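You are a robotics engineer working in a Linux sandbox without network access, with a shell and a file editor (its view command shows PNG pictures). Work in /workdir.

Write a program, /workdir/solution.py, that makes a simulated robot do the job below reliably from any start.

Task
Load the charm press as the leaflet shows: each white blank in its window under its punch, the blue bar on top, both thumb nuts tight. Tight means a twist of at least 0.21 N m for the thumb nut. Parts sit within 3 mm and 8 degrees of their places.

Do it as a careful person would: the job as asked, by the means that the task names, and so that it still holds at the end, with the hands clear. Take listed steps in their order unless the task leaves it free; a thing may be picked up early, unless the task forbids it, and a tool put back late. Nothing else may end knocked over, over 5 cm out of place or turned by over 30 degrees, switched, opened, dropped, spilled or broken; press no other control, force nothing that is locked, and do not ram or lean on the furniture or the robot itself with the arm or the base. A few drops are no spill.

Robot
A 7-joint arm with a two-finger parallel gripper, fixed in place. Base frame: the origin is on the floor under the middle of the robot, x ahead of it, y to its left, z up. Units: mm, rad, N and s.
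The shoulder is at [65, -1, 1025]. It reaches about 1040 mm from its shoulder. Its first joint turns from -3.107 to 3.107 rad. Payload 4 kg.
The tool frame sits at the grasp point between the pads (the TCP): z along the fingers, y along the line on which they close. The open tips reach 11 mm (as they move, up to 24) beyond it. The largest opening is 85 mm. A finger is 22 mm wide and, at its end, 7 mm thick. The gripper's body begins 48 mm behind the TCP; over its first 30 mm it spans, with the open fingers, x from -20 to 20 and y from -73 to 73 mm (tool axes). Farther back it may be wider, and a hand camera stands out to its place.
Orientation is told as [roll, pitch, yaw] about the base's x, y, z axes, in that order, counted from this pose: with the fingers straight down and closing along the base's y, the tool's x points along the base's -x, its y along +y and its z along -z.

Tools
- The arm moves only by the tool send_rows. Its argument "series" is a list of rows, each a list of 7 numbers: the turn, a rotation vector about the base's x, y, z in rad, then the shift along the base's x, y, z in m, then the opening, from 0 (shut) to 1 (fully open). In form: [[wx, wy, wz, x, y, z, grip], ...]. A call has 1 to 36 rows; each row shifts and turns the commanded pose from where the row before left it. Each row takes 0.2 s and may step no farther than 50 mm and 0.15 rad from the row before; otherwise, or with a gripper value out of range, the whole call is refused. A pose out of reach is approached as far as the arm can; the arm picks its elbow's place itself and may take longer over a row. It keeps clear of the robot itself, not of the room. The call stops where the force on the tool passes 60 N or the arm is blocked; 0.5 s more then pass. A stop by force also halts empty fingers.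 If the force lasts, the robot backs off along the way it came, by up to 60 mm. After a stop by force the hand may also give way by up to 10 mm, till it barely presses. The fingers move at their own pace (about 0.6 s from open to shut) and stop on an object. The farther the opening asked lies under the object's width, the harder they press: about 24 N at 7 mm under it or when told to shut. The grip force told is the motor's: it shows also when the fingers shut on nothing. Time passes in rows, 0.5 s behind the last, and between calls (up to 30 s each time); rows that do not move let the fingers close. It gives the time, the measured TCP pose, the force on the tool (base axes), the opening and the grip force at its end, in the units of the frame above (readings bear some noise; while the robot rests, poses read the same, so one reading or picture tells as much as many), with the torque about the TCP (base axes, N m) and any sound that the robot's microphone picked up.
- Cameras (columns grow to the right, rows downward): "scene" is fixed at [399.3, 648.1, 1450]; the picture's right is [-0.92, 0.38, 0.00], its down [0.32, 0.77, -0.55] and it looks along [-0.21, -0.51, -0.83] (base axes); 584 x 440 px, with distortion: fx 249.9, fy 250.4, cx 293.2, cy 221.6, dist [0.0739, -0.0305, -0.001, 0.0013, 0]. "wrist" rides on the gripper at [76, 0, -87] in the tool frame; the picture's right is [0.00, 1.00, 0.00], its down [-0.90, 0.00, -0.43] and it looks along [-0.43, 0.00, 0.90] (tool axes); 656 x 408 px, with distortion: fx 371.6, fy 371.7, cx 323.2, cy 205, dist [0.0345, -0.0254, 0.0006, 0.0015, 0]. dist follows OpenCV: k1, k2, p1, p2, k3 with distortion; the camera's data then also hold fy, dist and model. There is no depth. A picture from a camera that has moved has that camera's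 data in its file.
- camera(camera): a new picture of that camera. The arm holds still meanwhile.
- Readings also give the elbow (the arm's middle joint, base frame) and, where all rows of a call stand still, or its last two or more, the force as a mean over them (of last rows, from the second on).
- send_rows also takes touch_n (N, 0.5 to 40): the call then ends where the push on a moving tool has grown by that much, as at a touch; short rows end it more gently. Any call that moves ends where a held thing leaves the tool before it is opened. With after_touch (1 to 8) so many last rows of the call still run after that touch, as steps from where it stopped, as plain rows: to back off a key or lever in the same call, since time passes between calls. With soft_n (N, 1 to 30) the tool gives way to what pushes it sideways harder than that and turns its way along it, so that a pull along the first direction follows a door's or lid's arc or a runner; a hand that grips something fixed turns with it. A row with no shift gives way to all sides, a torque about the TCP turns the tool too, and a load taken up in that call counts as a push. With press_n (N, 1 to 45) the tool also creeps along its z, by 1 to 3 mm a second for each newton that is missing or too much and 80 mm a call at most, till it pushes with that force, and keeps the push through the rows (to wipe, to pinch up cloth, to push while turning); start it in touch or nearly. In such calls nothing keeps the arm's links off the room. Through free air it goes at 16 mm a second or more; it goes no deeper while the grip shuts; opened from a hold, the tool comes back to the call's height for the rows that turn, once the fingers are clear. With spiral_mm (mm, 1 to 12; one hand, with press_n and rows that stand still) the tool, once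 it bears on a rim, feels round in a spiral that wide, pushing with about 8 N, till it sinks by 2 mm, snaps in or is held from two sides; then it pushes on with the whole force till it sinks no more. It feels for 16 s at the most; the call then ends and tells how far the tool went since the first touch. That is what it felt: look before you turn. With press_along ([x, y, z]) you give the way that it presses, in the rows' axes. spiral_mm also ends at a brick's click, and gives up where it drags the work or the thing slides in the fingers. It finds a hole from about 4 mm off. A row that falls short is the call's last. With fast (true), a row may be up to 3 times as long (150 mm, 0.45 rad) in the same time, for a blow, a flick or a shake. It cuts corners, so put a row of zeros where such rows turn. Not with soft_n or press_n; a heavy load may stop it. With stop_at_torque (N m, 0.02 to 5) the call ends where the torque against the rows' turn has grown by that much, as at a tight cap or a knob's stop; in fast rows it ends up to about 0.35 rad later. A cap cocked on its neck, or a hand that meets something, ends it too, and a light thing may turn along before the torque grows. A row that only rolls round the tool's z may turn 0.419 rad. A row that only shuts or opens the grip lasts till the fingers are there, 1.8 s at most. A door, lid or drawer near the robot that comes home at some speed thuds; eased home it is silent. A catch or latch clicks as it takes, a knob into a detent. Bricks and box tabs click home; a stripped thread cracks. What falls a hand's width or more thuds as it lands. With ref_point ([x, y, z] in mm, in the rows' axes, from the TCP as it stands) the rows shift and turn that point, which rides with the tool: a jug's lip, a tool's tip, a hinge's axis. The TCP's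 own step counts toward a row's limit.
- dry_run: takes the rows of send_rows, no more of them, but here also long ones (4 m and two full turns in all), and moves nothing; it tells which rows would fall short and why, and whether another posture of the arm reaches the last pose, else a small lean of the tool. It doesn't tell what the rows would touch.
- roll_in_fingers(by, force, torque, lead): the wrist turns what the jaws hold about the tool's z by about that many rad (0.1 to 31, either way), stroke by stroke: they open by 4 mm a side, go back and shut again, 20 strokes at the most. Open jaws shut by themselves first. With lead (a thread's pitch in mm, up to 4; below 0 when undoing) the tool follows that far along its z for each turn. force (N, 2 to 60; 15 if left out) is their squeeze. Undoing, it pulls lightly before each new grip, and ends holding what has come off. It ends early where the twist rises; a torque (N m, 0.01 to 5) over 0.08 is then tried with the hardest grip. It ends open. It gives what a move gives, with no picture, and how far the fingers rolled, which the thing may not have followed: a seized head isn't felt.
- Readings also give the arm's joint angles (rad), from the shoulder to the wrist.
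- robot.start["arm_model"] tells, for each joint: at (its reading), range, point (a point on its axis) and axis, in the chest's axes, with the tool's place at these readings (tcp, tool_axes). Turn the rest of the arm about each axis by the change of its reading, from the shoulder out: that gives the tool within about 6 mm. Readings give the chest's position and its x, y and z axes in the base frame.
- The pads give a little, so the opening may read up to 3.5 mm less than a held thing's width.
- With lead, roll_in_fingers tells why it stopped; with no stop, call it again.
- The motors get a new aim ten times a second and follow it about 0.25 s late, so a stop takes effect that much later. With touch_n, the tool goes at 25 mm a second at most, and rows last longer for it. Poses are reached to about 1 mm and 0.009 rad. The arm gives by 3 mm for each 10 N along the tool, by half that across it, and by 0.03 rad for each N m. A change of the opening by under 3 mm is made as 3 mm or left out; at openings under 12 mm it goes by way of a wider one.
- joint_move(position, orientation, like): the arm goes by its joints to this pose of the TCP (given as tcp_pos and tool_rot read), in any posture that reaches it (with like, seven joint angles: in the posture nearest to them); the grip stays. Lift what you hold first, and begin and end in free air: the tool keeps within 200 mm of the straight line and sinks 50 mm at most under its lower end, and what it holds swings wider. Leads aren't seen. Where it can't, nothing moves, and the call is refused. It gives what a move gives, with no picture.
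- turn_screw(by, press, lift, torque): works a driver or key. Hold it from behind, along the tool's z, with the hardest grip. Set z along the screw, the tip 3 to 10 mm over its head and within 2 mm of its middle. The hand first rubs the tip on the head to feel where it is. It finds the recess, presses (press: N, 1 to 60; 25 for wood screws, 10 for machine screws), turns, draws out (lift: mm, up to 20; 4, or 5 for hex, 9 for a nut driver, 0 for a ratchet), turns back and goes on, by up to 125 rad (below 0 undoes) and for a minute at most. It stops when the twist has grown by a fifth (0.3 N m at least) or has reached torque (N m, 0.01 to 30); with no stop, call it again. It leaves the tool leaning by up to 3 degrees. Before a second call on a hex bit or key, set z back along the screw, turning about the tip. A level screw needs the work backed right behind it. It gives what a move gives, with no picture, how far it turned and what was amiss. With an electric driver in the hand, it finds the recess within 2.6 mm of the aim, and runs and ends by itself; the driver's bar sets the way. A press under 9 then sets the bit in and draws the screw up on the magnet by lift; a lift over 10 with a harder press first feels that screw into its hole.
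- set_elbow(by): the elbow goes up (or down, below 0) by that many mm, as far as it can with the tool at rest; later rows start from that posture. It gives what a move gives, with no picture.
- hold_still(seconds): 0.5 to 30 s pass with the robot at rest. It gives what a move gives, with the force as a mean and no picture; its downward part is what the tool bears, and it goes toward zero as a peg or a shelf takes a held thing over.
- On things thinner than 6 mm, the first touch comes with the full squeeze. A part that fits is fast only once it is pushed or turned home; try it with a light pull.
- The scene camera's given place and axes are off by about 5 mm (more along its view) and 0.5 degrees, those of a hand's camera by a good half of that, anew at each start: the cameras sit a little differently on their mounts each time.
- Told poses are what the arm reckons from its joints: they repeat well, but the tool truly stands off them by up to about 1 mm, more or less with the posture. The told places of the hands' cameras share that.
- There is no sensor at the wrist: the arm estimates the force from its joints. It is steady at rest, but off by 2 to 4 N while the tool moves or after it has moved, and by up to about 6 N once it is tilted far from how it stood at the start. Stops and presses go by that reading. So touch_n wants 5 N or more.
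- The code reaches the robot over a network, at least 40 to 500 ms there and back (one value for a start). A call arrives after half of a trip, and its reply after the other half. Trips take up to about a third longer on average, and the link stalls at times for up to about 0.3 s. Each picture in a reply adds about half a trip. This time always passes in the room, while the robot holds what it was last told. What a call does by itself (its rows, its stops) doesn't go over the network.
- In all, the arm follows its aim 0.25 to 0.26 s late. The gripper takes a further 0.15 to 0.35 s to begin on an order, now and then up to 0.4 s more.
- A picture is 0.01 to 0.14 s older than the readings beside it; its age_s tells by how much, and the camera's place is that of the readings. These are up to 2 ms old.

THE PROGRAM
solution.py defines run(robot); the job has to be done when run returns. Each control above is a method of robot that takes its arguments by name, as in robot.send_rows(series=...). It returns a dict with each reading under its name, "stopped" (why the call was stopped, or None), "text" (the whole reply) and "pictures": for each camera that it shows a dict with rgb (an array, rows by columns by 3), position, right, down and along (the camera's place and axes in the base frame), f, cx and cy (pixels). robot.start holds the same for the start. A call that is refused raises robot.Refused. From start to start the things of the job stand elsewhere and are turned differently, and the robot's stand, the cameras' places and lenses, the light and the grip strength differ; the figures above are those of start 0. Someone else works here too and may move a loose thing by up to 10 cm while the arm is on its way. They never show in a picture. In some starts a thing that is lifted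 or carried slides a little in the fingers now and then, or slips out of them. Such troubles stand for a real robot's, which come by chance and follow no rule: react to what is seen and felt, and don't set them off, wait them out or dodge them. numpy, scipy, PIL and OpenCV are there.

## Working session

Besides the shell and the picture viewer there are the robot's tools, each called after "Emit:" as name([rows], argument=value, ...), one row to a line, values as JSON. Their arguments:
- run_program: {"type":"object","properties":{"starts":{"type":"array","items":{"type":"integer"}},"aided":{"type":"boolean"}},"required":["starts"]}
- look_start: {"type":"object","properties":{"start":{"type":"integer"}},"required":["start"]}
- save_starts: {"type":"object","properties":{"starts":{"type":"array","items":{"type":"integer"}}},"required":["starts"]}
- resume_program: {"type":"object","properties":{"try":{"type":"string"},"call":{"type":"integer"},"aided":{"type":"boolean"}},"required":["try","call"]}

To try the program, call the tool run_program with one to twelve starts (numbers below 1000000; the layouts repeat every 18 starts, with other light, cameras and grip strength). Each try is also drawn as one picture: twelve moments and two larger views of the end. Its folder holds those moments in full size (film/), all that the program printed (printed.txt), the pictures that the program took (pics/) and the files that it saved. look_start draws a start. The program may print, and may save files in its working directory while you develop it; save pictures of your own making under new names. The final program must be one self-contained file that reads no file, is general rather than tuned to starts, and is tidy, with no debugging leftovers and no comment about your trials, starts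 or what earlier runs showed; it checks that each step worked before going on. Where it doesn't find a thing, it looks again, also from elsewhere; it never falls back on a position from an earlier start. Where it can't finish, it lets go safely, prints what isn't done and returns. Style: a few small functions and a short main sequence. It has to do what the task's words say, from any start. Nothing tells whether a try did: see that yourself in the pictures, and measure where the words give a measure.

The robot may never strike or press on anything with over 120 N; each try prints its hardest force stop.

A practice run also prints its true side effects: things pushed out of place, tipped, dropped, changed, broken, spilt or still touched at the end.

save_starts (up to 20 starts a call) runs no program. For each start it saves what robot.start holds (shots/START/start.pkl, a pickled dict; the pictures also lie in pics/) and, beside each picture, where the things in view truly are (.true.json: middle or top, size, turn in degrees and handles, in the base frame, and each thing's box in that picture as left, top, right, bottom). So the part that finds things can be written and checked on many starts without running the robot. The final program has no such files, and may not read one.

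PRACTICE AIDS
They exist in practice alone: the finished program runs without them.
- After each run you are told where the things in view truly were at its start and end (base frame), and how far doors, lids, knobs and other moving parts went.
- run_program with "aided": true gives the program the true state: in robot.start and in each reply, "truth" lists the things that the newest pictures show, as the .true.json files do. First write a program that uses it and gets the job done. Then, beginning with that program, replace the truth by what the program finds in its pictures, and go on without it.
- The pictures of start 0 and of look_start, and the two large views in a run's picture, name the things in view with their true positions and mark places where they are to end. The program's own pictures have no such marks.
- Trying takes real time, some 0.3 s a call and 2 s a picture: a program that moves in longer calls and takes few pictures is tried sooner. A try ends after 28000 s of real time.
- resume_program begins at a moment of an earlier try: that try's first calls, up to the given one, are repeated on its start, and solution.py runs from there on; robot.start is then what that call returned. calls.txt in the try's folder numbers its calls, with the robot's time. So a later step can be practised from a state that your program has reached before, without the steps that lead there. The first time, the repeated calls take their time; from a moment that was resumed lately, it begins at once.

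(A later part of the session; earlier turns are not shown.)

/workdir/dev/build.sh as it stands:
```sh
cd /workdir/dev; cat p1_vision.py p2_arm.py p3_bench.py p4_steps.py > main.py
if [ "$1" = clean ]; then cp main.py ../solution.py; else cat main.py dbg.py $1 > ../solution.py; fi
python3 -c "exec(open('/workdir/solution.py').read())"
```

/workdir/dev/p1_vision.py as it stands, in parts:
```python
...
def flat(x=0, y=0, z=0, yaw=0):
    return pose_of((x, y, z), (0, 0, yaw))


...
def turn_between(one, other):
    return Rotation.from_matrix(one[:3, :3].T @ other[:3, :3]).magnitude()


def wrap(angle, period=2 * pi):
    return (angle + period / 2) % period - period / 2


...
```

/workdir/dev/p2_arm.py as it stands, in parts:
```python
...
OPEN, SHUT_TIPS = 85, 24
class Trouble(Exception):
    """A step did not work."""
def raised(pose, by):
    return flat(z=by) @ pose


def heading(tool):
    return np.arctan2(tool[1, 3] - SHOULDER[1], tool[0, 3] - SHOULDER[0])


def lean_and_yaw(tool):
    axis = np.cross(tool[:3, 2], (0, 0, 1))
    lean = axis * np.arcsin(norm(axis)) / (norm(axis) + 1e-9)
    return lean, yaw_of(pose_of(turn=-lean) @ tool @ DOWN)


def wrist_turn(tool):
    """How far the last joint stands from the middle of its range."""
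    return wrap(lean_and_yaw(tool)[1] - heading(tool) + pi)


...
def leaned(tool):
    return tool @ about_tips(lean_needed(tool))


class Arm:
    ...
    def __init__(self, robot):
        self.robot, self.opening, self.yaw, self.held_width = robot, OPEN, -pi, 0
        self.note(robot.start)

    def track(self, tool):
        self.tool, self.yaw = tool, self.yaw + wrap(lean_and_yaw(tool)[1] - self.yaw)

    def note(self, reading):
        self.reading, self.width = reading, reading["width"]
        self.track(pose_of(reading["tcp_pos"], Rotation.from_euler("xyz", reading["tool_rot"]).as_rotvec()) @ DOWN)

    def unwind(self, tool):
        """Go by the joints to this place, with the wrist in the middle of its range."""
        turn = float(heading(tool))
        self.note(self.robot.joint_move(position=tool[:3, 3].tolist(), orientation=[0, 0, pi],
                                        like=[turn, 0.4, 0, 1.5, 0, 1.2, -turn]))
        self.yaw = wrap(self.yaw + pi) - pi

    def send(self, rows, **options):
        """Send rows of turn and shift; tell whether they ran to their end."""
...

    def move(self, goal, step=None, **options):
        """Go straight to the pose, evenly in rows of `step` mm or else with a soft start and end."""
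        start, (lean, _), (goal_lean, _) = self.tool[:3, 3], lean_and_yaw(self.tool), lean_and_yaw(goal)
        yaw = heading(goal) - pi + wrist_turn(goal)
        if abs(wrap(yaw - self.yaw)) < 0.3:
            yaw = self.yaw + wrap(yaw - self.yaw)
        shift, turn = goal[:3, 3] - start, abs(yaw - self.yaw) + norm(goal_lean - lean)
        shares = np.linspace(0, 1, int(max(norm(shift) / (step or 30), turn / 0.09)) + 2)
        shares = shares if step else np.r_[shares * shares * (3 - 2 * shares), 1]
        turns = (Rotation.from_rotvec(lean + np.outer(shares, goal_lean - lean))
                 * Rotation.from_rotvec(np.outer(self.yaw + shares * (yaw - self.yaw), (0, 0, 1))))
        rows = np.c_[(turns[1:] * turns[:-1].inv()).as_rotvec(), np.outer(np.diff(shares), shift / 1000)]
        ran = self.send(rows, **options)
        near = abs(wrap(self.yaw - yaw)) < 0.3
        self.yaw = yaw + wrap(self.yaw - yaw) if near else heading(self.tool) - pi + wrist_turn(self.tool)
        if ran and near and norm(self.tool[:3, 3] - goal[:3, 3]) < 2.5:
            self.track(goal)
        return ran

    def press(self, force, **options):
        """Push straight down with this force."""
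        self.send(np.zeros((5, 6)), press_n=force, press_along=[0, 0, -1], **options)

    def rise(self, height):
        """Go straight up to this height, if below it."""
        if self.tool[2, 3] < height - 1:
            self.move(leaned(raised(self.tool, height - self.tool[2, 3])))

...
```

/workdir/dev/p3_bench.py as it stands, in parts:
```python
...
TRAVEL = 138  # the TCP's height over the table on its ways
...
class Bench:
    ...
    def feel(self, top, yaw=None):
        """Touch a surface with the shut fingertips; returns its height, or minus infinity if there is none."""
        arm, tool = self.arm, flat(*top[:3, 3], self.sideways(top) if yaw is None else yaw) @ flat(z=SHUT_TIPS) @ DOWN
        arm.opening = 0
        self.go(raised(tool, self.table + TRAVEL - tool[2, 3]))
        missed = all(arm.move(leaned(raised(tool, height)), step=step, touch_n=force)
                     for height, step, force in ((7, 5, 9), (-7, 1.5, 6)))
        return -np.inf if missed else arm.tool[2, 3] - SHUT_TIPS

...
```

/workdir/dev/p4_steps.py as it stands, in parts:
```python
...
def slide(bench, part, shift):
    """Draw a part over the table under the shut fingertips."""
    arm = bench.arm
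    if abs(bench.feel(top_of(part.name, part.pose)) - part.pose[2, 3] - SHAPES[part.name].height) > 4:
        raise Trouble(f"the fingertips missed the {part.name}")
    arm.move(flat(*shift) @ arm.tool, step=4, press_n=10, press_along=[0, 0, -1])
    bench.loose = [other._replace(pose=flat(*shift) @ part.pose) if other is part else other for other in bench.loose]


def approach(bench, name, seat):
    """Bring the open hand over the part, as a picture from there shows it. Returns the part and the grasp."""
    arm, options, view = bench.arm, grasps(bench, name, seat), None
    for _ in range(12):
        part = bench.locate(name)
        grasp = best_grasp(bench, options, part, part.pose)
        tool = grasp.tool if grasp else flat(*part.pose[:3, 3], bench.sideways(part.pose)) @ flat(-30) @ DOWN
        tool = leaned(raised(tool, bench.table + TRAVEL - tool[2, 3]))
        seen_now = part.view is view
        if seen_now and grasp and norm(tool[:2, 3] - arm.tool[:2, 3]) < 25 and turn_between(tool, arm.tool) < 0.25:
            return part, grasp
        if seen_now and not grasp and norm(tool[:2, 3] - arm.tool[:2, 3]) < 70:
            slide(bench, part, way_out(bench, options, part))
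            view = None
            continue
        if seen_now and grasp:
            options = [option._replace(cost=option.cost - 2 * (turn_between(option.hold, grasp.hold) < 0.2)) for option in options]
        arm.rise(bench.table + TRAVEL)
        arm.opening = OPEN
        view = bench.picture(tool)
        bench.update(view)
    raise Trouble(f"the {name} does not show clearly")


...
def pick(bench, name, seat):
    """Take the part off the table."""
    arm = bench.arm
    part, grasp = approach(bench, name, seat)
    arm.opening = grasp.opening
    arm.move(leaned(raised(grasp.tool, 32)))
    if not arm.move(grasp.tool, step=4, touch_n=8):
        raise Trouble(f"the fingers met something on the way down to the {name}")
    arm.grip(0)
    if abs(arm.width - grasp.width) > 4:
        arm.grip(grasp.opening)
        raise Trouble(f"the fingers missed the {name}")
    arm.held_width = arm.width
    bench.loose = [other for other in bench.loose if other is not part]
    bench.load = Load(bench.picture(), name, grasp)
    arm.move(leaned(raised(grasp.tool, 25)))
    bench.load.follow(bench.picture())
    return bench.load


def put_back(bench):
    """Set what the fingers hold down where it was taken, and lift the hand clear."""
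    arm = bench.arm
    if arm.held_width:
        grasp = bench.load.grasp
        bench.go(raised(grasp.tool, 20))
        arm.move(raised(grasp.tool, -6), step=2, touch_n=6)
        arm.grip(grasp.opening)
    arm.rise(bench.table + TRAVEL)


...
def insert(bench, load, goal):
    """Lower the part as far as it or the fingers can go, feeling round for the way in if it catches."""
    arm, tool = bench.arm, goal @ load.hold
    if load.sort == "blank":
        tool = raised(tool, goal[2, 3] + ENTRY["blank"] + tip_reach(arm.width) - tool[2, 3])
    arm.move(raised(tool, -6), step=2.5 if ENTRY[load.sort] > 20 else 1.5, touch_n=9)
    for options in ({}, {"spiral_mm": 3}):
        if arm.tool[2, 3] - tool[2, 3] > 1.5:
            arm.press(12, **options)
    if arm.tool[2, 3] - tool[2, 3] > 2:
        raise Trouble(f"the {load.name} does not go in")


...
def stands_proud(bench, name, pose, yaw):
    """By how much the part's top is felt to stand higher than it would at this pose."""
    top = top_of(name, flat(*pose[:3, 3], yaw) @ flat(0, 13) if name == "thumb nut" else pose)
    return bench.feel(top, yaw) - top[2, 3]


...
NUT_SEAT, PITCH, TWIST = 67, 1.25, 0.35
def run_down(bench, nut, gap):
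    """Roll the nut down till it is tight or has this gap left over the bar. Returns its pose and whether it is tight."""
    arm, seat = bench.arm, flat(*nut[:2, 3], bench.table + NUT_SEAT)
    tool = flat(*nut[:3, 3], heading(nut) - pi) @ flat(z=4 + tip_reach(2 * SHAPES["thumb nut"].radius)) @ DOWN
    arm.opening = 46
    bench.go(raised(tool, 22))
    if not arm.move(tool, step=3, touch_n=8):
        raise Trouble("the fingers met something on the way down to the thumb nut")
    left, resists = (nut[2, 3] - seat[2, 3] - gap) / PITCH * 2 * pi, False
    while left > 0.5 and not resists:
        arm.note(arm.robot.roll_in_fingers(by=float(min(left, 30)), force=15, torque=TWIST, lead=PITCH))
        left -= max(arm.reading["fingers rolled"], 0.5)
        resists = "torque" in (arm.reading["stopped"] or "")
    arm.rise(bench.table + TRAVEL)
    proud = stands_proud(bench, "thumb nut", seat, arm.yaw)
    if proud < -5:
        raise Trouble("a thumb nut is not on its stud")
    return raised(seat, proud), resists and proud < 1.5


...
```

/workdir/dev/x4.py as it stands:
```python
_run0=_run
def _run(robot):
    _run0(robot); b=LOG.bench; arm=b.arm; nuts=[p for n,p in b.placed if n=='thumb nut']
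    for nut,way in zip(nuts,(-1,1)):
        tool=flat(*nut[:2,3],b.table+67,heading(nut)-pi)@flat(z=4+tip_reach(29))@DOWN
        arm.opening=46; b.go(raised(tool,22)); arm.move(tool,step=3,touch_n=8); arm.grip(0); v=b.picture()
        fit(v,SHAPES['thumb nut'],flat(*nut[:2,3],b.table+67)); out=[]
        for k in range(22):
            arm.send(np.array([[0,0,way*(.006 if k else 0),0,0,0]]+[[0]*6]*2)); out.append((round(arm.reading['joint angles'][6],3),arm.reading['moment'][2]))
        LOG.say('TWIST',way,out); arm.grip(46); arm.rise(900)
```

```bash
cd /workdir/dev && cat p1_vision.py
```

```text
"""Load the charm press: pad, die plate, blanks, punches, clamp bar and two thumb nuts.

Lengths are in mm, angles in rad. A pose is a 4 x 4 matrix; a part's origin is the middle of its
underside, its x runs from the heart's end of the press to the star's end.
"""
from collections import Counter, namedtuple

import cv2
import numpy as np
from numpy import pi
from numpy.linalg import inv, norm
from scipy.optimize import least_squares
from scipy.spatial.transform import Rotation


# ---------------------------------------------------------------- geometry

def pose_of(shift=(0, 0, 0), turn=(0, 0, 0)):
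    pose = np.eye(4)
    pose[:3, :3], pose[:3, 3] = Rotation.from_rotvec(turn).as_matrix(), shift
    return pose


def flat(x=0, y=0, z=0, yaw=0):
    return pose_of((x, y, z), (0, 0, yaw))


def apply(pose, points):
    return np.asarray(points, float) @ pose[:3, :3].T + pose[:3, 3]


def yaw_of(pose):
    return np.arctan2(pose[1, 0], pose[0, 0])


def turn_between(one, other):
    return Rotation.from_matrix(one[:3, :3].T @ other[:3, :3]).magnitude()


def wrap(angle, period=2 * pi):
    return (angle + period / 2) % period - period / 2


def lifted(points, z):
    return np.c_[points, np.broadcast_to(z, len(points))]


def box(length, width, x=0, y=0):
    return np.array([(1, 1), (-1, 1), (-1, -1), (1, -1)]) * (length / 2, width / 2) + (x, y)


def ring(radii, x=0, y=0):
    """A polygon with corners at these radii, evenly spread, the first one on the y axis."""
    angle = np.arange(len(radii)) * 2 * pi / len(radii)
    return np.c_[-np.sin(angle), np.cos(angle)] * np.array(radii)[:, None] + (x, y)


def mirrored(half, x=0):
    half = np.array(half, float)
    return np.r_[half, half[-2:0:-1] * (-1, 1)] + (x, 0)


def five_fold(half_arm):
    arm = lifted(mirrored(half_arm), 0)
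    return np.concatenate([apply(flat(yaw=k * 2 * pi / 5), arm)[:, :2] for k in range(5)])


def along_edge(polygon, step):
    """Evenly spread points on a counter-clockwise polygon, and their outward normals."""
    sides = np.roll(polygon, -1, 0) - polygon
    lengths = norm(sides, axis=1)
    ends = np.cumsum(lengths)
    count = max(int(ends[-1] / step), 24)
    way = (np.arange(count) + 0.5) * ends[-1] / count
    side = np.searchsorted(ends, way)
    tangent = sides[side] / lengths[side, None]
    return polygon[side] + tangent * (way - ends[side] + lengths[side])[:, None], tangent[:, ::-1] * (1, -1)


class Shape:
    """A prism with rounded edges and through holes. It looks the same after a turn by `period`."""

    def __init__(self, outline, height, colour=None, rounding=0.0, holes=(), period=2 * pi):
        self.outline, self.height, self.colour, self.rounding, self.period = outline, height, colour, rounding, period
        self.radius = norm(outline, axis=1).max()
        self.long = self.radius > 50
        edges = [along_edge(outline, 3 if self.long else 1.5)]
        edges += [(p, -n) for p, n in (along_edge(hole, 2) for hole in holes)]
        self.rim, self.normals = (np.concatenate(e) for e in zip(*edges))
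        self.outer = np.arange(len(self.rim)) < len(edges[0][0])
        self.reach = int(self.radius) + 30
        solid = self.drawn([outline], 0.5, 4 * self.reach)
        self.gaps = (cv2.distanceTransform(1 - solid, cv2.DIST_L2, 5) - cv2.distanceTransform(solid, cv2.DIST_L2, 5)) / 2

    @staticmethod
    def drawn(polygons, scale, size):
        corners = [np.int32((p / scale + size // 2) * 16) for p in polygons]
        return cv2.fillPoly(np.zeros((size + 1, size + 1), np.uint8), corners, 1, shift=4)

    def gap(self, points):
        """How far points in the shape's own frame lie outside its outline (told up to 30 mm)."""
        cell = np.clip(np.rint((points[..., :2] + self.reach) * 2).astype(int), 0, 4 * self.reach)
        return np.minimum(self.gaps[cell[..., 1], cell[..., 0]], 30)

    def edges(self, eye):
        """The edge points seen from eye (own frame), their normals, and which are not mere creases."""
        away = ((self.rim - eye[:2]) * self.normals).sum(1)
        facing, slant = self.outer & (away < 0), np.arctan2(away, eye[2] - self.height / 2)
        top, foot = (lifted(self.rim - self.normals * (self.rounding * self.outer * (1 - np.cos(angle)))[:, None],
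                            z + self.rounding * np.sin(angle) * self.outer)
                     for angle, z in ((np.where(facing, pi / 4, slant), self.height - np.where(self.outer, self.rounding, 0.4)),
                                      (slant, self.rounding)))
        climb = (eye - foot) / (eye[2] - foot[:, 2:])
        hidden = np.any([self.gap(foot + climb * self.height * k) < -0.5 for k in (0.3, 0.6, 1)], axis=0)
        shown = facing & ~hidden
        normals = lifted(np.r_[self.normals, self.normals[shown]], 0)
        return np.r_[top, foot[shown]], normals, np.r_[~facing, shown[shown]]


# ---------------------------------------------------------------- the kit

HEART = mirrored([(0, -17), (2.7, -16.1), (7, -12.2), (12.1, -7.1), (16.4, -2.4), (19.2, 2.4), (20.1, 7.6), (19.1, 11.6),
                  (16.5, 14.8), (13.9, 16.5), (11.3, 16.9), (7.8, 16.3), (4.5, 14.4), (1.7, 11), (0, 9.8)])
BEAR = mirrored([(0, -18.2), (7.5, -17.4), (11.8, -16.2), (17.2, -13.6), (20.5, -9.3), (22.4, -3.2), (22, 0.1), (20.6, 5.4),
                 (22.4, 11), (21.4, 15.3), (18.9, 17.5), (15.5, 18.3), (11.9, 16.9), (9.1, 12.7), (5.2, 13.1), (0, 13.8)])
STAR = five_fold([(6.7, 9.3), (4.8, 11.8), (2.9, 15.6), (1.5, 18.5), (0, 19.8)])
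WINDOWS = [
    mirrored([(0, -18.7), (9.4, -11.2), (18.5, -1.2), (20.6, 9), (14, 16.6), (5.6, 15.2), (0, 9.7)], -50.7),
    mirrored([(0, -17.4), (10.1, -16.3), (19.2, -11.3), (22.9, -2.1), (21.4, 5.8), (23.1, 10.9), (21.3, 17.4), (15.9, 20.1),
              (11, 17.6), (8.7, 14.5), (0, 14.9)]),
    ring([21, 12] * 5, 50.7)]
STUD_X = 88.7
STUD_HOLES = [ring([6.4] * 24, -STUD_X), ring([7.9] * 24, STUD_X)]

BASE = Shape(box(220, 90), 12, "green", 1.8, period=pi)
SHAPES = {
    "anvil pad": Shape(box(148, 48), 12, "black", 1.9, period=pi),
    "die plate": Shape(box(207.7, 51.7), 14, "white", 0.2, WINDOWS + STUD_HOLES),
    "star blank": Shape(STAR, 9, "white", 0.9, period=2 * pi / 5),
    "bear blank": Shape(BEAR, 9, "white", 0.8),
    "heart blank": Shape(HEART, 9, "white", 0.8),
    "star punch": Shape(STAR, 22, "yellow", 1.0, period=2 * pi / 5),
    "bear punch": Shape(BEAR, 22, "red", 0.9),
    "heart punch": Shape(HEART, 22, "pink", 0.7),
    "clamp bar": Shape(box(208, 32), 12, "blue", 1.1, STUD_HOLES),
    "thumb nut": Shape(ring([14.35] * 36), 14, "brass", 0.3, [ring([4.2] * 24)], period=pi / 18),
}

BASE_TOP, POST_TOP = 12, 82.5
POSTS = [(Shape(ring([7.3] * 24), POST_TOP), flat(STUD_X)), (Shape(ring([5.8] * 24), POST_TOP), flat(-STUD_X))]
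FRAME = POSTS + [(Shape(box(220, 90), BASE_TOP), flat()), (Shape(box(262, 26), 7), flat())]

# Where the parts are put, in the frame of the press and in the leaflet's order; the nuts on the start of their threads.
SEATS = [
    ("anvil pad", flat(z=12)),
    ("die plate", flat(z=24)),
    ("star blank", flat(50.7, 0, 24)), ("bear blank", flat(0, 1.1, 24)), ("heart blank", flat(-50.7, -0.7, 24)),
    ("bear punch", flat(0, 1.1, 33)), ("star punch", flat(50.7, 0, 33)), ("heart punch", flat(-50.7, -0.7, 33)),
    ("clamp bar", flat(z=55)),
    ("thumb nut", flat(STUD_X, 0, 74)), ("thumb nut", flat(-STUD_X, 0, 74)),
]

# Colours as ranges against the wood next to them: paler, yellower, brighter (log ratios).
COLOURS = {
    "white": ((0.15, 0.5), (-0.09, 0.09), (-0.55, 9)),
    "black": ((0.15, 0.5), (-0.12, 0.1), (-9, -0.1)),
    "green": ((0.22, 0.75), (0.07, 0.5), (-9, 0)),
    "blue": ((0.62, 9), (0.05, 0.6), (-9, 9)),
    "pink": ((0.05, 0.5), (-0.75, -0.15), (-0.85, 9)),
    "red": ((-0.6, 0.3), (-9, -0.55), (-9, -0.15)),
    "yellow": ((-9, -0.42), (0.14, 9), (-9, 9)),
    "brass": ((-0.7, 0.2), (0.08, 0.4), (-9, 9)),
}


# ---------------------------------------------------------------- pictures

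MOUNT = pose_of((76.27, 0, -85.83), (-0.3490, -0.3490, 1.5427))  # the hand camera in the tool frame


def tip_reach(width):
    """How far the fingertips reach beyond the TCP at this opening."""
    return np.sqrt(56.8 ** 2 - (width / 2 - 5.5) ** 2) - 32.1


def sample(image, pixels):
    grid = np.float32(pixels).reshape(len(pixels), -1, 2)
    values = cv2.remap(image, grid, None, cv2.INTER_LINEAR)
    return values.reshape(pixels.shape[:-1] + image.shape[2:])


class View:
    """One picture with its camera; `free` marks the pixels that nothing known hides."""

    def __init__(self, picture):
        self.image = cv2.GaussianBlur(np.float32(picture["rgb"]), (0, 0), 0.6)
        self.focus, self.middle = np.array([picture["f"], picture["fy"]]), np.array([picture["cx"], picture["cy"]])
        self.dist = np.array(picture["dist"], float)
        axes = np.array([picture["right"], picture["down"], picture["along"]], float).T
        self.camera = pose_of(picture["position"], Rotation.from_matrix(axes).as_rotvec())
        self.tool = self.camera @ inv(MOUNT)
        self.free = np.pad(np.ones(np.array(self.image.shape[:2]) - 6, np.float32), 3)
        red, green, blue = np.log(cv2.GaussianBlur(self.image, (0, 0), 0.8) + 4).transpose(2, 0, 1)
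        red, blue = red - green, blue - green
        self.tones = np.dstack([0.88 * blue - 0.48 * red, -0.88 * red - 0.48 * blue, green])

    def project(self, points):
        local = (points - self.camera[:3, 3]) @ self.camera[:3, :3]
        x, y = np.moveaxis(np.clip(local[..., :2] / np.maximum(local[..., 2:], 1), -1.6, 1.6), -1, 0)
        k1, k2, p1, p2, k3 = self.dist
        r2 = x * x + y * y
        gain = 1 + r2 * (k1 + r2 * (k2 + r2 * k3))
        bent = np.stack([x * gain + 2 * p1 * x * y + p2 * (r2 + 2 * x * x),
                         y * gain + 2 * p2 * x * y + p1 * (r2 + 2 * y * y)], -1)
        return bent * self.focus + self.middle

    def shows(self, shape, pose):
        return sample(self.free, self.project(apply(pose, lifted(shape.rim, shape.height)))).mean() > 0.7

    def hide(self, points):
        hull = cv2.convexHull(np.int32(self.project(points)))
        cv2.fillConvexPoly(self.free, hull, 0)
        cv2.polylines(self.free, [hull], True, 0, 5)

    def hide_shape(self, shape, pose):
        self.hide(apply(pose, np.r_[lifted(shape.outline, 0), lifted(shape.outline, shape.height)]))

    def hide_fingers(self, width):
        for side in (-1, 1):
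            for half, inner, outer, front, back in ((11, 0, 7.5, 0, 45), (9, 5, 17, 7, 45), (20, 2, 24, 40, 60),
                                                    (16, 15, 75, 42, 70)):
                self.hide(apply(self.tool, [(x, side * (width / 2 + y), tip_reach(width) - z)
                                            for x in (-half, half) for y in (inner, outer) for z in (front, back)]))

    def balance(self, wood):
        """Count the tones from those of the wood nearby."""
        plain = np.float32((np.abs(self.tones - wood) < (0.14, 0.08, 0.8)).all(2)) * self.free
        layers = cv2.resize(np.dstack([(self.tones - wood) * plain[..., None], plain]), None, fx=0.125, fy=0.125,
                            interpolation=cv2.INTER_AREA)
        layers = cv2.resize(cv2.GaussianBlur(layers, (0, 0), 6), plain.shape[::-1])
        self.tones = self.tones - wood - layers[..., :3] / (layers[..., 3:] + 0.01)

    def votes(self, colour):
        """Per pixel: 1 in this colour, -1 in another, 0 where hidden."""
        low, high = np.array(COLOURS[colour]).T
        return np.float32(2 * ((self.tones > low) & (self.tones < high)).all(2) - 1) * self.free

    def snap(self, pose, points, tangents, radius, masked=True):
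        """The image edges within radius pixels of these model points: place, direction across, weight."""
        pixels = self.project(apply(pose, points))
        along = self.project(apply(pose, points + tangents * 0.5)) - pixels
        along /= norm(along, axis=1, keepdims=True) + 1e-9
        across = along[:, ::-1] * (1, -1)
        steps = np.arange(-radius - 1, radius + 1.1, 0.5)
        line = pixels[:, None] + steps[:, None] * across[:, None]
        profile = sum(sample(self.image, line + k * along[:, None]) for k in (-1, 0, 1)) / 3
        slope = norm(profile[:, 2:] - profile[:, :-2], axis=2)
        if masked:
            slope *= sample(self.free, line[:, 1:-1]) > 0.99
        before, here, after, steps = slope[:, :-2], slope[:, 1:-1], slope[:, 2:], steps[2:-2]
        peaks = here * (here >= before) * (here >= after) * (before * after > 0)
        best = np.arange(len(points)), np.argmax(peaks * np.exp(-(steps / radius) ** 2), axis=1)
        bend = np.minimum(before[best] - 2 * here[best] + after[best], -1e-6)
        offset = steps[best[1]] + np.clip(0.25 * (before[best] - after[best]) / bend, -0.25, 0.25)
        return pixels + across * offset[:, None], across, np.clip((peaks[best] - 3) / 8, 0, 1)

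    def shape_edges(self, shape, pose):
        """The shape's edge points that show in this picture (own frame), their tangents, and which are sharp."""
        points, normals, sharp = shape.edges(apply(inv(pose), self.camera[:3, 3]))
        shown = sample(self.free, self.project(apply(pose, points))) > 0.99
        return points[shown], np.cross((0, 0, 1), normals[shown]), sharp[shown]


def misfit(view, points, target):
    pixels, across, weight = target
    return ((view.project(points) - pixels) * across).sum(1) * weight


def tamed(errors, radius):
    """Errors in pixels, with the far ones counting less."""
    return np.sign(errors) * radius / 4 * np.sqrt(np.log1p((4 * errors / radius) ** 2))


def fit(view, shape, pose, slack=(5, 5, 0, 0, 0, 0.2), radii=(5, 3, 2, 2)):
    """Pull a pose onto the picture's edges. Returns it with the share of its edges that are there."""
    middle, values = flat(z=shape.height / 2), np.zeros(6)

    def moved(change):
        return pose @ middle @ pose_of(*np.split(change * slack, 2)) @ inv(middle)

    for radius in radii:
        points, tangents, sharp = view.shape_edges(shape, moved(values))
        if sharp.sum() < 20:
            return pose, 0.0
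        target = view.snap(moved(values), points, tangents, radius)
        values = least_squares(lambda v: np.r_[tamed(misfit(view, apply(moved(v), points), target), radius), v],
                               values, max_nfev=8).x
    error = misfit(view, apply(moved(values), points), (*target[:2], 1))
    return moved(values), float(np.mean(target[2] * np.exp(-(error / 1.3) ** 2)))


def contrast(view, votes, shape, pose, shifts):
    """How well the colour's border follows the shape's outline at this pose, for each shift (base frame)."""
    points, normals, sharp = shape.edges(apply(inv(pose), view.camera[:3, 3]))
    inner, outer = (sample(votes, view.project(apply(pose, (points + normals * way)[sharp]) + shifts[:, None]))
                    for way in (-1.5, 1.5))
    return (inner - outer).mean(1) / 2


def colour_peaks(view, votes, shape, table, count):
    """The flat poses at which the colour best fills the shape and leaves its surroundings bare."""
    scale, size = 2.5, 2 * int(shape.radius / 2.5 + 5)
    eye, look = view.camera[:3, 3], view.camera[:3, 2]
    middle = eye + look * (table - eye[2]) / look[2]
    steps = np.arange(-1, 1, scale / (eye[2] - table)) * (eye[2] - table)
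    grid = np.dstack(np.broadcast_arrays(middle[0] + steps, middle[1] + steps[:, None], table + shape.height * 0.6))
    plan = sample(votes, view.project(grid))
    yaws = np.arange(0, min(shape.period, pi), pi / (45 if shape.long else 4))
    scores = []
    for yaw in yaws:
        solid = shape.drawn([apply(flat(yaw=yaw), lifted(shape.outline, 0))[:, :2]], scale, size)
        border = cv2.dilate(solid, cv2.getStructuringElement(cv2.MORPH_ELLIPSE, (9, 9))) - solid
        scores.append(cv2.filter2D(plan, -1, solid / solid.sum() - border / border.sum(), borderType=cv2.BORDER_CONSTANT))
    best, turn = np.max(scores, 0), np.argmax(scores, 0)
    for _ in range(count):
        row, column = np.unravel_index(best.argmax(), best.shape)
        if best[row, column] < 0.6:
            return
        yield flat(*grid[row, column, :2], table, yaws[turn[row, column]])
        cv2.circle(best, (int(column), int(row)), int(0.8 * shape.radius / scale) + 3, 0, -1)


def search(view, shape, table, count=4):
    """The places where the shape lies on the table in this picture, as (score, pose), best first."""
    votes, found = view.votes(shape.colour), []
    shifts = lifted(np.mgrid[-6:6.1:1.5, -6:6.1:1.5].reshape(2, -1).T, 0)
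    for seed in colour_peaks(view, votes, shape, table, count):
        options = []
        for half in np.arange(0, shape.period, pi) if shape.long else [0]:
            turns = half + np.arange(-0.06, 0.07, 0.02) if shape.long else np.arange(0, shape.period, pi / 24)
            scores = np.array([contrast(view, votes, shape, seed @ flat(yaw=turn), shifts) for turn in turns])
            turn, shift = np.unravel_index(scores.argmax(), scores.shape)
            pose, support = fit(view, shape, flat(*shifts[shift]) @ seed @ flat(yaw=turns[turn]), radii=(3, 2, 2))
            options.append((support * max(contrast(view, votes, shape, pose, np.zeros((1, 3)))[0], 0) ** 0.5, pose))
        found.append(max(options, key=lambda option: option[0]))
    return sorted(found, key=lambda option: -option[0])


# ---------------------------------------------------------------- calibration

def finger_edges(width):
    """Points, tangents and outward normals on the fingers' outlines as the hand camera sees them (tool frame)."""
    edges = []
    for side in (-1, 1):
        y, z = side * (width / 2 - 0.8), tip_reach(width) - 1.6
        for start, end, normal in (((8, y, z), (-7, y, z), (0, -side, 0)),
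                                   ((-9.5, y, z - 5), (-9.5, y, z - 22), (0, -side, 0)),
                                   ((9.6, y + side * 2, z), (9.6, y + side * 5.5, z), (1, 0, 0))):
            tangent = np.subtract(end, start) / norm(np.subtract(end, start))
            edges += [(point, tangent, normal) for point in np.linspace(start, end, 8)]
    return np.array(edges).transpose(1, 0, 2)


def rough_seat(views, width):
    """The shift of the camera at which the fingers' outlines part dark from bright."""
    view, (points, _, normals) = views[0], finger_edges(width)
    light = np.log(np.median([view.image.mean(2) for view in views], 0) + 4)
    shifts = np.mgrid[-14:15, -14:15, -26:27:2].reshape(3, -1).T
    moves = shifts @ view.camera[:3, :3].T
    inner, outer = (sample(light, view.project(apply(view.tool, points + normals * way) - moves[:, None])) for way in (-1, 1))
    return shifts[np.clip(outer - inner, -0.5, 0.5).sum(1).argmax()]


def calibrate(views, width, seat, base, height_slack):
    """Fit the camera's true seat and the press's pose to the outlines of the press and of the fingers."""
    slack = np.array([3, 3, 5, 0.01, 0.01, 0.01, 50, 50, height_slack, 0.2])
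    fingers, finger_tangents, _ = finger_edges(width)

    def settle(values):
        change = values * slack
        shifted = seat @ pose_of(change[:3], change[3:6])
        for view in views:
            view.camera = view.tool @ MOUNT @ shifted
        return shifted, base @ flat(*change[6:])

    def misfits(values):
        press = settle(values)[1]
        errors = [misfit(view, apply(press if on_press else view.tool, points), target)
                  for view, on_press, points, target in terms]
        return np.r_[values, tamed(np.concatenate(errors), radius)]

    values = np.zeros(10)
    for radius in (16, 12, 10, 6, 4, 3, 2, 2):
        press, terms = settle(values)[1], []
        for view in views:
            terms.append((view, False, fingers, view.snap(view.tool, fingers, finger_tangents, min(radius, 6), masked=False)))
            points, tangents, sharp = view.shape_edges(BASE, press)
            used = sharp | (radius <= 3)
            if used.sum() > 40:
                terms.append((view, True, points[used], view.snap(press, points[used], tangents[used], radius)))
        values = least_squares(misfits, values, max_nfev=10).x
    return settle(values)


def post_evidence(view, press):
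    """How well the picture shows the outlines of the two posts, given this pose of the press."""
    total = 0.0
    for post, pose in POSTS:
        eye = apply(inv(press @ pose), view.camera[:3, 3])
        if norm(eye[:2]) > 60:
            side = np.cross((0, 0, 1), eye) * post.radius / norm(eye[:2])
            points = np.array([way * side + (0, 0, z) for way in (-1, 1) for z in range(20, 60, 2)])
            pixels, across, weight = view.snap(press @ pose, points, np.array([0, 0, 1]), 3)
            error = misfit(view, apply(press @ pose, points), (pixels, across, 1)).reshape(2, -1)
            total += (weight.reshape(2, -1).min(0) * np.exp(-(np.diff(error, axis=0)[0] / 1.5) ** 2)).sum()
    return total
```

```bash
cd /workdir/runs && ls | tail -8 && for s in 22 27; do echo == $s; grep -n "roll_in\|run_down\|TROUBLE" 014_start$s/log.txt | cut -c1-420 | head -14; done
```

```text
013_start22
013_start24
013_start27
013_start32
014_start22
014_start27
014_start33
014_start34
== 22
433:319 roll_in_fingers by=27.646015351590183 force=15 torque=0.35 lead=1.25 t 603.6 [663.3 188.  832. ] F [ 0.3  0.5 -1.1] M-0.06 w 44.0  fingers rolled: 15.708 | strokes: 6
435:320 roll_in_fingers by=11.938015351590183 force=15 torque=0.35 lead=1.25 t 661.5 [663.3 187.9 829.7] F [ 0.2  0.4 -0.4] M-0.04 w 44.0  fingers rolled: 11.938 | strokes: 5
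441:   # run_down [-89.   -0.7  68.8   0.    0.   90.1] False
448:331 roll_in_fingers by=30.0 force=15 torque=0.35 lead=1.25 t 681.5 [653.6 139.1 870.7] F [-0.8  0.3 -1.9] M0.02 w 0.0 STOP fingers rolled: 0.0 | strokes: 0 | stopped: the jaws are shut, and hold nothing
449:332 roll_in_fingers by=30.0 force=15 torque=0.35 lead=1.25 t 683.7 [653.6 139.1 870.7] F [-0.9  0.3 -1.8] M0.02 w 0.0 STOP fingers rolled: 0.0 | strokes: 0 | stopped: the jaws are shut, and hold nothing
450:333 roll_in_fingers by=30.0 force=15 torque=0.35 lead=1.25 t 685.8 [653.6 139.1 870.7] F [-0.8  0.3 -1.8] M0.02 w 0.0 STOP fingers rolled: 0.0 | strokes: 0 | stopped: the jaws are shut, and hold nothing
451:334 roll_in_fingers by=30.0 force=15 torque=0.35 lead=1.25 t 688.0 [653.6 139.1 870.7] F [-0.8  0.2 -1.7] M0.03 w 0.0 STOP fingers rolled: 0.0 | strokes: 0 | stopped: the jaws are shut, and hold nothing
452:335 roll_in_fingers by=30.0 force=15 torque=0.35 lead=1.25 t 690.1 [653.6 139.1 870.7] F [-0.8  0.2 -1.7] M0.03 w 0.0 STOP fingers rolled: 0.0 | strokes: 0 | stopped: the jaws are shut, and hold nothing
453:336 roll_in_fingers by=30.0 force=15 torque=0.35 lead=1.25 t 692.3 [653.6 139.1 870.7] F [-0.8  0.3 -1.7] M0.03 w 0.0 STOP fingers rolled: 0.0 | strokes: 0 | stopped: the jaws are shut, and hold nothing
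454:337 roll_in_fingers by=30.0 force=15 torque=0.35 lead=1.25 t 694.4 [653.6 139.1 870.7] F [-0.7  0.3 -1.7] M0.04 w 0.0 STOP fingers rolled: 0.0 | strokes: 0 | stopped: the jaws are shut, and hold nothing
455:338 roll_in_fingers by=30.0 force=15 torque=0.35 lead=1.25 t 696.6 [653.6 139.1 870.7] F [-0.7  0.2 -1.7] M0.03 w 0.0 STOP fingers rolled: 0.0 | strokes: 0 | stopped: the jaws are shut, and hold nothing
456:339 roll_in_fingers by=30.0 force=15 torque=0.35 lead=1.25 t 698.7 [653.6 139.1 870.7] F [-0.7  0.2 -1.7] M0.03 w 0.0 STOP fingers rolled: 0.0 | strokes: 0 | stopped: the jaws are shut, and hold nothing
457:340 roll_in_fingers by=30.0 force=15 torque=0.35 lead=1.25 t 700.9 [653.6 139.1 870.7] F [-0.5  0.2 -1.7] M0.04 w 0.0 STOP fingers rolled: 0.0 | strokes: 0 | stopped: the jaws are shut, and hold nothing
458:341 roll_in_fingers by=30.0 force=15 torque=0.35 lead=1.25 t 703.0 [653.6 139.1 870.7] F [-0.5  0.2 -1.8] M0.03 w 0.0 STOP fingers rolled: 0.0 | strokes: 0 | stopped: the jaws are shut, and hold nothing
== 27
426:312 roll_in_fingers by=27.646015351590183 force=15 torque=0.35 lead=1.25 t 571.8 [663.7 238.8 834.5] F [0.9 0.1 1.4] M-0.28 w 44.0  fingers rolled: 15.533 | strokes: 6
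428:313 roll_in_fingers by=12.113015351590183 force=15 torque=0.35 lead=1.25 t 630.1 [663.5 239.  831.6] F [ 0.9 -0.9  1.4] M-0.17 w 44.0  fingers rolled: 12.113 | strokes: 5
434:   # run_down [-88.5  -0.9  68.7   0.    0.   90. ] False
439:322 roll_in_fingers by=30.0 force=15 torque=0.35 lead=1.25 t 709.6 [663.6  60.6 833.8] F [ 1.1 -0.4  2.2] M-0.18 w 44.0  fingers rolled: 15.708 | strokes: 6
440:323 roll_in_fingers by=30.0 force=15 torque=0.35 lead=1.25 t 781.6 [662.5  60.9 831.1] F [ 1.6 -0.1  1.1] M-0.05 w 44.0  fingers rolled: 15.708 | strokes: 6
441:324 roll_in_fingers by=16.33620833456486 force=15 torque=0.35 lead=1.25 t 823.6 [663.6  61.7 829.7] F [0.6 0.4 0.3] M-0.10 w 43.2 STOP fingers rolled: 5.986 | strokes: 4 | stopped: the twist at the wrist rose to the torque asked for
447:   # run_down [89.2 -0.3 66.6  0.   0.  90. ] True
454:335 roll_in_fingers by=21.111502632123067 force=15 torque=0.35 lead=1.25 t 842.6 [652.5 124.7 871.5] F [ 2.3 -0.3  0.3] M-0.11 w 0.0 STOP fingers rolled: 0.0 | strokes: 0 | stopped: the jaws are shut, and hold nothing
455:336 roll_in_fingers by=20.611502632123067 force=15 torque=0.35 lead=1.25 t 844.7 [652.5 124.7 871.5] F [ 2.4 -0.3  0.4] M-0.13 w 0.0 STOP fingers rolled: 0.0 | strokes: 0 | stopped: the jaws are shut, and hold nothing
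456:337 roll_in_fingers by=20.111502632123067 force=15 torque=0.35 lead=1.25 t 846.8 [652.5 124.7 871.5] F [ 2.3 -0.4  0.4] M-0.12 w 0.0 STOP fingers rolled: 0.0 | strokes: 0 | stopped: the jaws are shut, and hold nothing
457:338 roll_in_fingers by=19.611502632123067 force=15 torque=0.35 lead=1.25 t 848.8 [652.5 124.7 871.5] F [ 2.3 -0.3  0.4] M-0.13 w 0.0 STOP fingers rolled: 0.0 | strokes: 0 | stopped: the jaws are shut, and hold nothing
458:339 roll_in_fingers by=19.111502632123067 force=15 torque=0.35 lead=1.25 t 850.9 [652.5 124.7 871.5] F [ 2.3 -0.3  0.3] M-0.11 w 0.0 STOP fingers rolled: 0.0 | strokes: 0 | stopped: the jaws are shut, and hold nothing
459:340 roll_in_fingers by=18.611502632123067 force=15 torque=0.35 lead=1.25 t 853.0 [652.5 124.7 871.5] F [ 2.4 -0.3  0.2] M-0.13 w 0.0 STOP fingers rolled: 0.0 | strokes: 0 | stopped: the jaws are shut, and hold nothing
460:341 roll_in_fingers by=18.111502632123067 force=15 torque=0.35 lead=1.25 t 855.0 [652.5 124.7 871.5] F [ 2.5 -0.4  0.3] M-0.13 w 0.0 STOP fingers rolled: 0.0 | strokes: 0 | stopped: the jaws are shut, and hold nothing
```

```bash
cd /workdir && ls; ls start0/pics; ls runs/014_start22 | head; ls pics | head -30
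```

```text
dev
pics
runs
shots
solution.py
start0
000_scene.json
000_scene.png
000_wrist.json
000_wrist.png
calls.txt
dump.pkl
film
film.png
log.txt
pics
printed.txt
solution.py
a.png
b.png
c.png
m0.png
m1.png
m2.png
```

```bash
cd /workdir/dev && python3 - <<'EOF'
s=open('p2_arm.py').read()
s=s.replace('''        self.robot, self.opening, self.yaw, self.held_width = robot, OPEN, -pi, 0
        self.note(robot.start)

    def track(self, tool):
        self.tool, self.yaw = tool, self.yaw + wrap(lean_and_yaw(tool)[1] - self.yaw)
''','''        self.robot, self.opening, self.held_width = robot, OPEN, 0
        self.note(robot.start)

    def track(self, tool):
        """Take this as the tool's pose; its yaw counts the way the wrist is wound."""
        wound = heading(tool) - pi + self.reading["joint angles"][6]
        self.tool, self.yaw = tool, wound + wrap(lean_and_yaw(tool)[1] - wound)
''')
s=s.replace('''        self.yaw = wrap(self.yaw + pi) - pi
''','')
a=s.index('    def move(self'); b=s.index('    def press(self')
s=s[:a]+'''    def rows_to(self, goal, step):
        """Rows that go straight to the pose, evenly by `step` mm or else with a soft start and end."""
        (lean, _), (goal_lean, _) = lean_and_yaw(self.tool), lean_and_yaw(goal)
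        spin = heading(goal) - pi + wrist_turn(goal) - self.yaw
        spin = wrap(spin) if abs(wrap(spin)) < 0.3 and abs(wrist_turn(goal)) > 2.8 else spin
        shift, turn = goal[:3, 3] - self.tool[:3, 3], abs(spin) + norm(goal_lean - lean)
        shares = np.linspace(0, 1, int(max(norm(shift) / (step or 30), turn / 0.09)) + 2)
        shares = shares if step else np.r_[shares * shares * (3 - 2 * shares), 1]
        turns = (Rotation.from_rotvec(lean + np.outer(shares, goal_lean - lean))
                 * Rotation.from_rotvec(np.outer(self.yaw + shares * spin, (0, 0, 1))))
        return np.c_[(turns[1:] * turns[:-1].inv()).as_rotvec(), np.outer(np.diff(shares), shift / 1000)]

    def move(self, goal):
        """Go to the pose through free air."""
        for _ in range(3):
            if not self.send(self.rows_to(goal, None)):
                raise Trouble("the arm was stopped on its way")
            if norm(self.tool[:3, 3] - goal[:3, 3]) < 2.5 and turn_between(self.tool, goal) < 0.04:
                return self.track(goal)
        raise Trouble("the arm does not reach where it has to go")

    def creep(self, goal, step, **options):
        """Go slowly toward the pose; tell whether nothing was met."""
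        return self.send(self.rows_to(goal, step), **options)

'''+s[b:]
open('p2_arm.py','w').write(s)

s=open('p3_bench.py').read()
s=s.replace('''missed = all(arm.move(leaned(raised(tool, height)), step=step, touch_n=force)''','''missed = all(arm.creep(leaned(raised(tool, height)), step, touch_n=force)''')
open('p3_bench.py','w').write(s)

s=open('p4_steps.py').read()
s=s.replace("arm.move(flat(*shift) @ arm.tool, step=4, press_n","arm.creep(flat(*shift) @ arm.tool, 4, press_n")
s=s.replace("arm.move(grasp.tool, step=4, touch_n=8)","arm.creep(grasp.tool, 4, touch_n=8)")
s=s.replace("arm.move(raised(grasp.tool, -6), step=2, touch_n=6)","arm.creep(raised(grasp.tool, -6), 2, touch_n=6)")
s=s.replace("arm.move(raised(tool, -6), step=2.5 if","arm.creep(raised(tool, -6), 2.5 if")
s=s.replace("arm.move(tool, step=3, touch_n=8)","arm.creep(tool, 3, touch_n=8)")
a=s.index('    left, resists ='); b=s.index('    arm.rise(bench.table + TRAVEL)\n    proud = stands_proud(bench, "thumb nut"')
s=s[:a]+'''    left, stop = (nut[2, 3] - seat[2, 3] - gap) / PITCH * 2 * pi, None
    while left > 0.5 and not stop:
        arm.note(arm.robot.roll_in_fingers(by=float(min(left, 30)), force=15, torque=TWIST, lead=PITCH))
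        left, stop = left - max(arm.reading["fingers rolled"], 0.5), arm.reading["stopped"]
'''+s[b:]
s=s.replace('return raised(seat, proud), resists and proud < 1.5','return raised(seat, proud), "torque" in (stop or "") and proud < 1.5')
open('p4_steps.py','w').write(s)
s=open('x4.py').read()
s=s.replace("arm.move(tool,step=3,touch_n=8)","arm.creep(tool,3,touch_n=8)")
open('x4.py','w').write(s)
EOF
grep -n "step=" p*.py | grep -v p1_old | head; sh build.sh x4.py; sed -n 415,447p ../runs/014_start27/log.txt | cut -c1-260
```

```text
303 > n=1 d=[0.0, 0.0, 0.0] g=38 t 498.0 [662.3 238.2 833.9] F [ 1.3 -0.7  4.2] M-0.19 w 38.8  
304 > n=3 d=[0.0, 0.0, 39.3] g=38 t 499.2 [662.5 238.7 873.3] F [ 1.  -0.1 -0.1] M-0.18 w 38.8  
305 > n=2 d=[1.5, 0.1, 0.0] g=85 t 500.6 [664.  238.2 873.1] F [-0.5  0.8  0.9] M-0.13 w 85.2  
306 camera
   # fit sits thumb nut [-0.8  0.4  0.   0.   0.   0. ] 0.64
307 > n=2 d=[2.2, -12.4, -0.1] g=0 t 501.9 [666.3 226.3 873. ] F [0.2 1.7 0.7] M-0.15 w 0.0  
308 > touch_n=9 n=4 d=[0.0, 0.0, -19.0] g=0 t 503.3 [666.4 226.4 853.5] F [1.7 0.1 1.3] M-0.16 w 0.0  
309 > touch_n=6 n=10 d=[0.0, 0.0, -14.0] g=0 t 505.5 [666.1 226.  847.5] F [ 1.3 -0.9  2.8] M-0.13 w 0.0 STOP row 8: TOUCH
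   # stands_proud thumb nut 0.3 [-88.5  -0.9  74.    0.    0.  130. ]
310 > n=2 d=[-4.3, 11.8, 11.7] g=46 t 507.0 [662.1 238.2 859.9] F [ 1.4 -0.2  0.1] M-0.13 w 46.5  
311 > touch_n=8 n=8 d=[0.0, 0.0, -22.0] g=46 t 509.2 [662.  237.9 836.8] F [2.5 0.5 2.6] M-0.18 w 46.5  
312 roll_in_fingers by=27.646015351590183 force=15 torque=0.35 lead=1.25 t 571.8 [663.7 238.8 834.5] F [0.9 0.1 1.4] M-0.28 w 44.0  fingers rolled: 15.533 | strokes: 6
   # keys ['stopped', 'text', 'time_s', 'tcp_pos', 'tool_rot', 'ft_force', 'mean force', 'moment', 'width', 'finger_force', 'joint angles', 'elbow', 'chest position', 'chest axes', 'fingers rolled', 'strokes', 'pictures']
313 roll_in_fingers by=12.113015351590183 force=15 torque=0.35 lead=1.25 t 630.1 [663.5 239.  831.6] F [ 0.9 -0.9  1.4] M-0.17 w 44.0  fingers rolled: 12.113 | strokes: 5
314 > n=3 d=[0.0, 0.0, 41.6] g=46 t 631.4 [663.9 238.8 873.8] F [2.3 0.  1.3] M-0.10 w 47.2  
315 > n=2 d=[-12.7, 5.8, 0.0] g=0 t 632.9 [651.2 244.7 873.7] F [ 2.2 -0.6  0.3] M-0.25 w 0.0  
316 > touch_n=9 n=6 d=[0.0, 0.0, -26.0] g=0 t 634.6 [650.  244.1 846.9] F [ 2.5 -0.6  2.3] M-0.10 w 0.0  
317 > touch_n=6 n=10 d=[0.0, 0.0, -14.0] g=0 t 636.8 [650.8 244.4 841.9] F [0.8 0.8 3.3] M-0.08 w 0.0 STOP row 8: TOUCH
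   # stands_proud thumb nut 1.7 [-88.5  -0.9  67.    0.    0.   90. ]
   # run_down [-88.5  -0.9  68.7   0.    0.   90. ] False
318 > n=3 d=[0.0, 0.0, 31.3] g=46 t 637.9 [650.6 244.6 873.6] F [ 1.   0.7 -1. ] M-0.17 w 45.5  
319 > n=26 d=[11.5, -184.3, 0.0] g=46 t 643.7 [663.1  60.2 873.5] F [0.1 1.3 0.1] M0.03 w 45.5  
320 > n=2 d=[0.0, 0.0, -14.0] g=46 t 644.7 [662.6  60.3 859.3] F [ 0.4 -0.2  3.1] M-0.12 w 45.5  
321 > touch_n=8 n=8 d=[0.0, 0.0, -22.0] g=46 t 646.8 [662.9  60.3 836.7] F [ 0.6 -0.3  2.1] M-0.15 w 45.5  
322 roll_in_fingers by=30.0 force=15 torque=0.35 lead=1.25 t 709.6 [663.6  60.6 833.8] F [ 1.1 -0.4  2.2] M-0.18 w 44.0  fingers rolled: 15.708 | strokes: 6
323 roll_in_fingers by=30.0 force=15 torque=0.35 lead=1.25 t 781.6 [662.5  60.9 831.1] F [ 1.6 -0.1  1.1] M-0.05 w 44.0  fingers rolled: 15.708 | strokes: 6
324 roll_in_fingers by=16.33620833456486 force=15 torque=0.35 lead=1.25 t 823.6 [663.6  61.7 829.7] F [0.6 0.4 0.3] M-0.10 w 43.2 STOP fingers rolled: 5.986 | strokes: 4 | stopped: the twist at the wrist rose to the torque asked for
325 > n=3 d=[0.0, 0.0, 43.5] g=46 t 824.8 [663.8  62.1 873.6] F [ 2.4 -0.2 -1.1] M-0.18 w 46.5  
326 > n=2 d=[-9.6, 8.3, 0.0] g=0 t 826.3 [654.6  70.9 873.4] F [ 2.7 -0.3  0.4] M-0.20 w 0.0  
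327 > touch_n=9 n=6 d=[0.0, 0.0, -26.0] g=0 t 828.0 [654.3  70.6 847.3] F [2.  0.  2.6] M-0.23 w 0.0  
328 > touch_n=6 n=10 d=[0.0, 0.0, -14.0] g=0 t 830.5 [654.   70.1 839.8] F [1.7 0.6 2.9] M-0.16 w 0.0 STOP row 10: TOUCH
   # stands_proud thumb nut -0.4 [89.2 -0.3 67.   0.   0.  90. ]
   # run_down [89.2 -0.3 66.6  0.   0.  90. ] True
```

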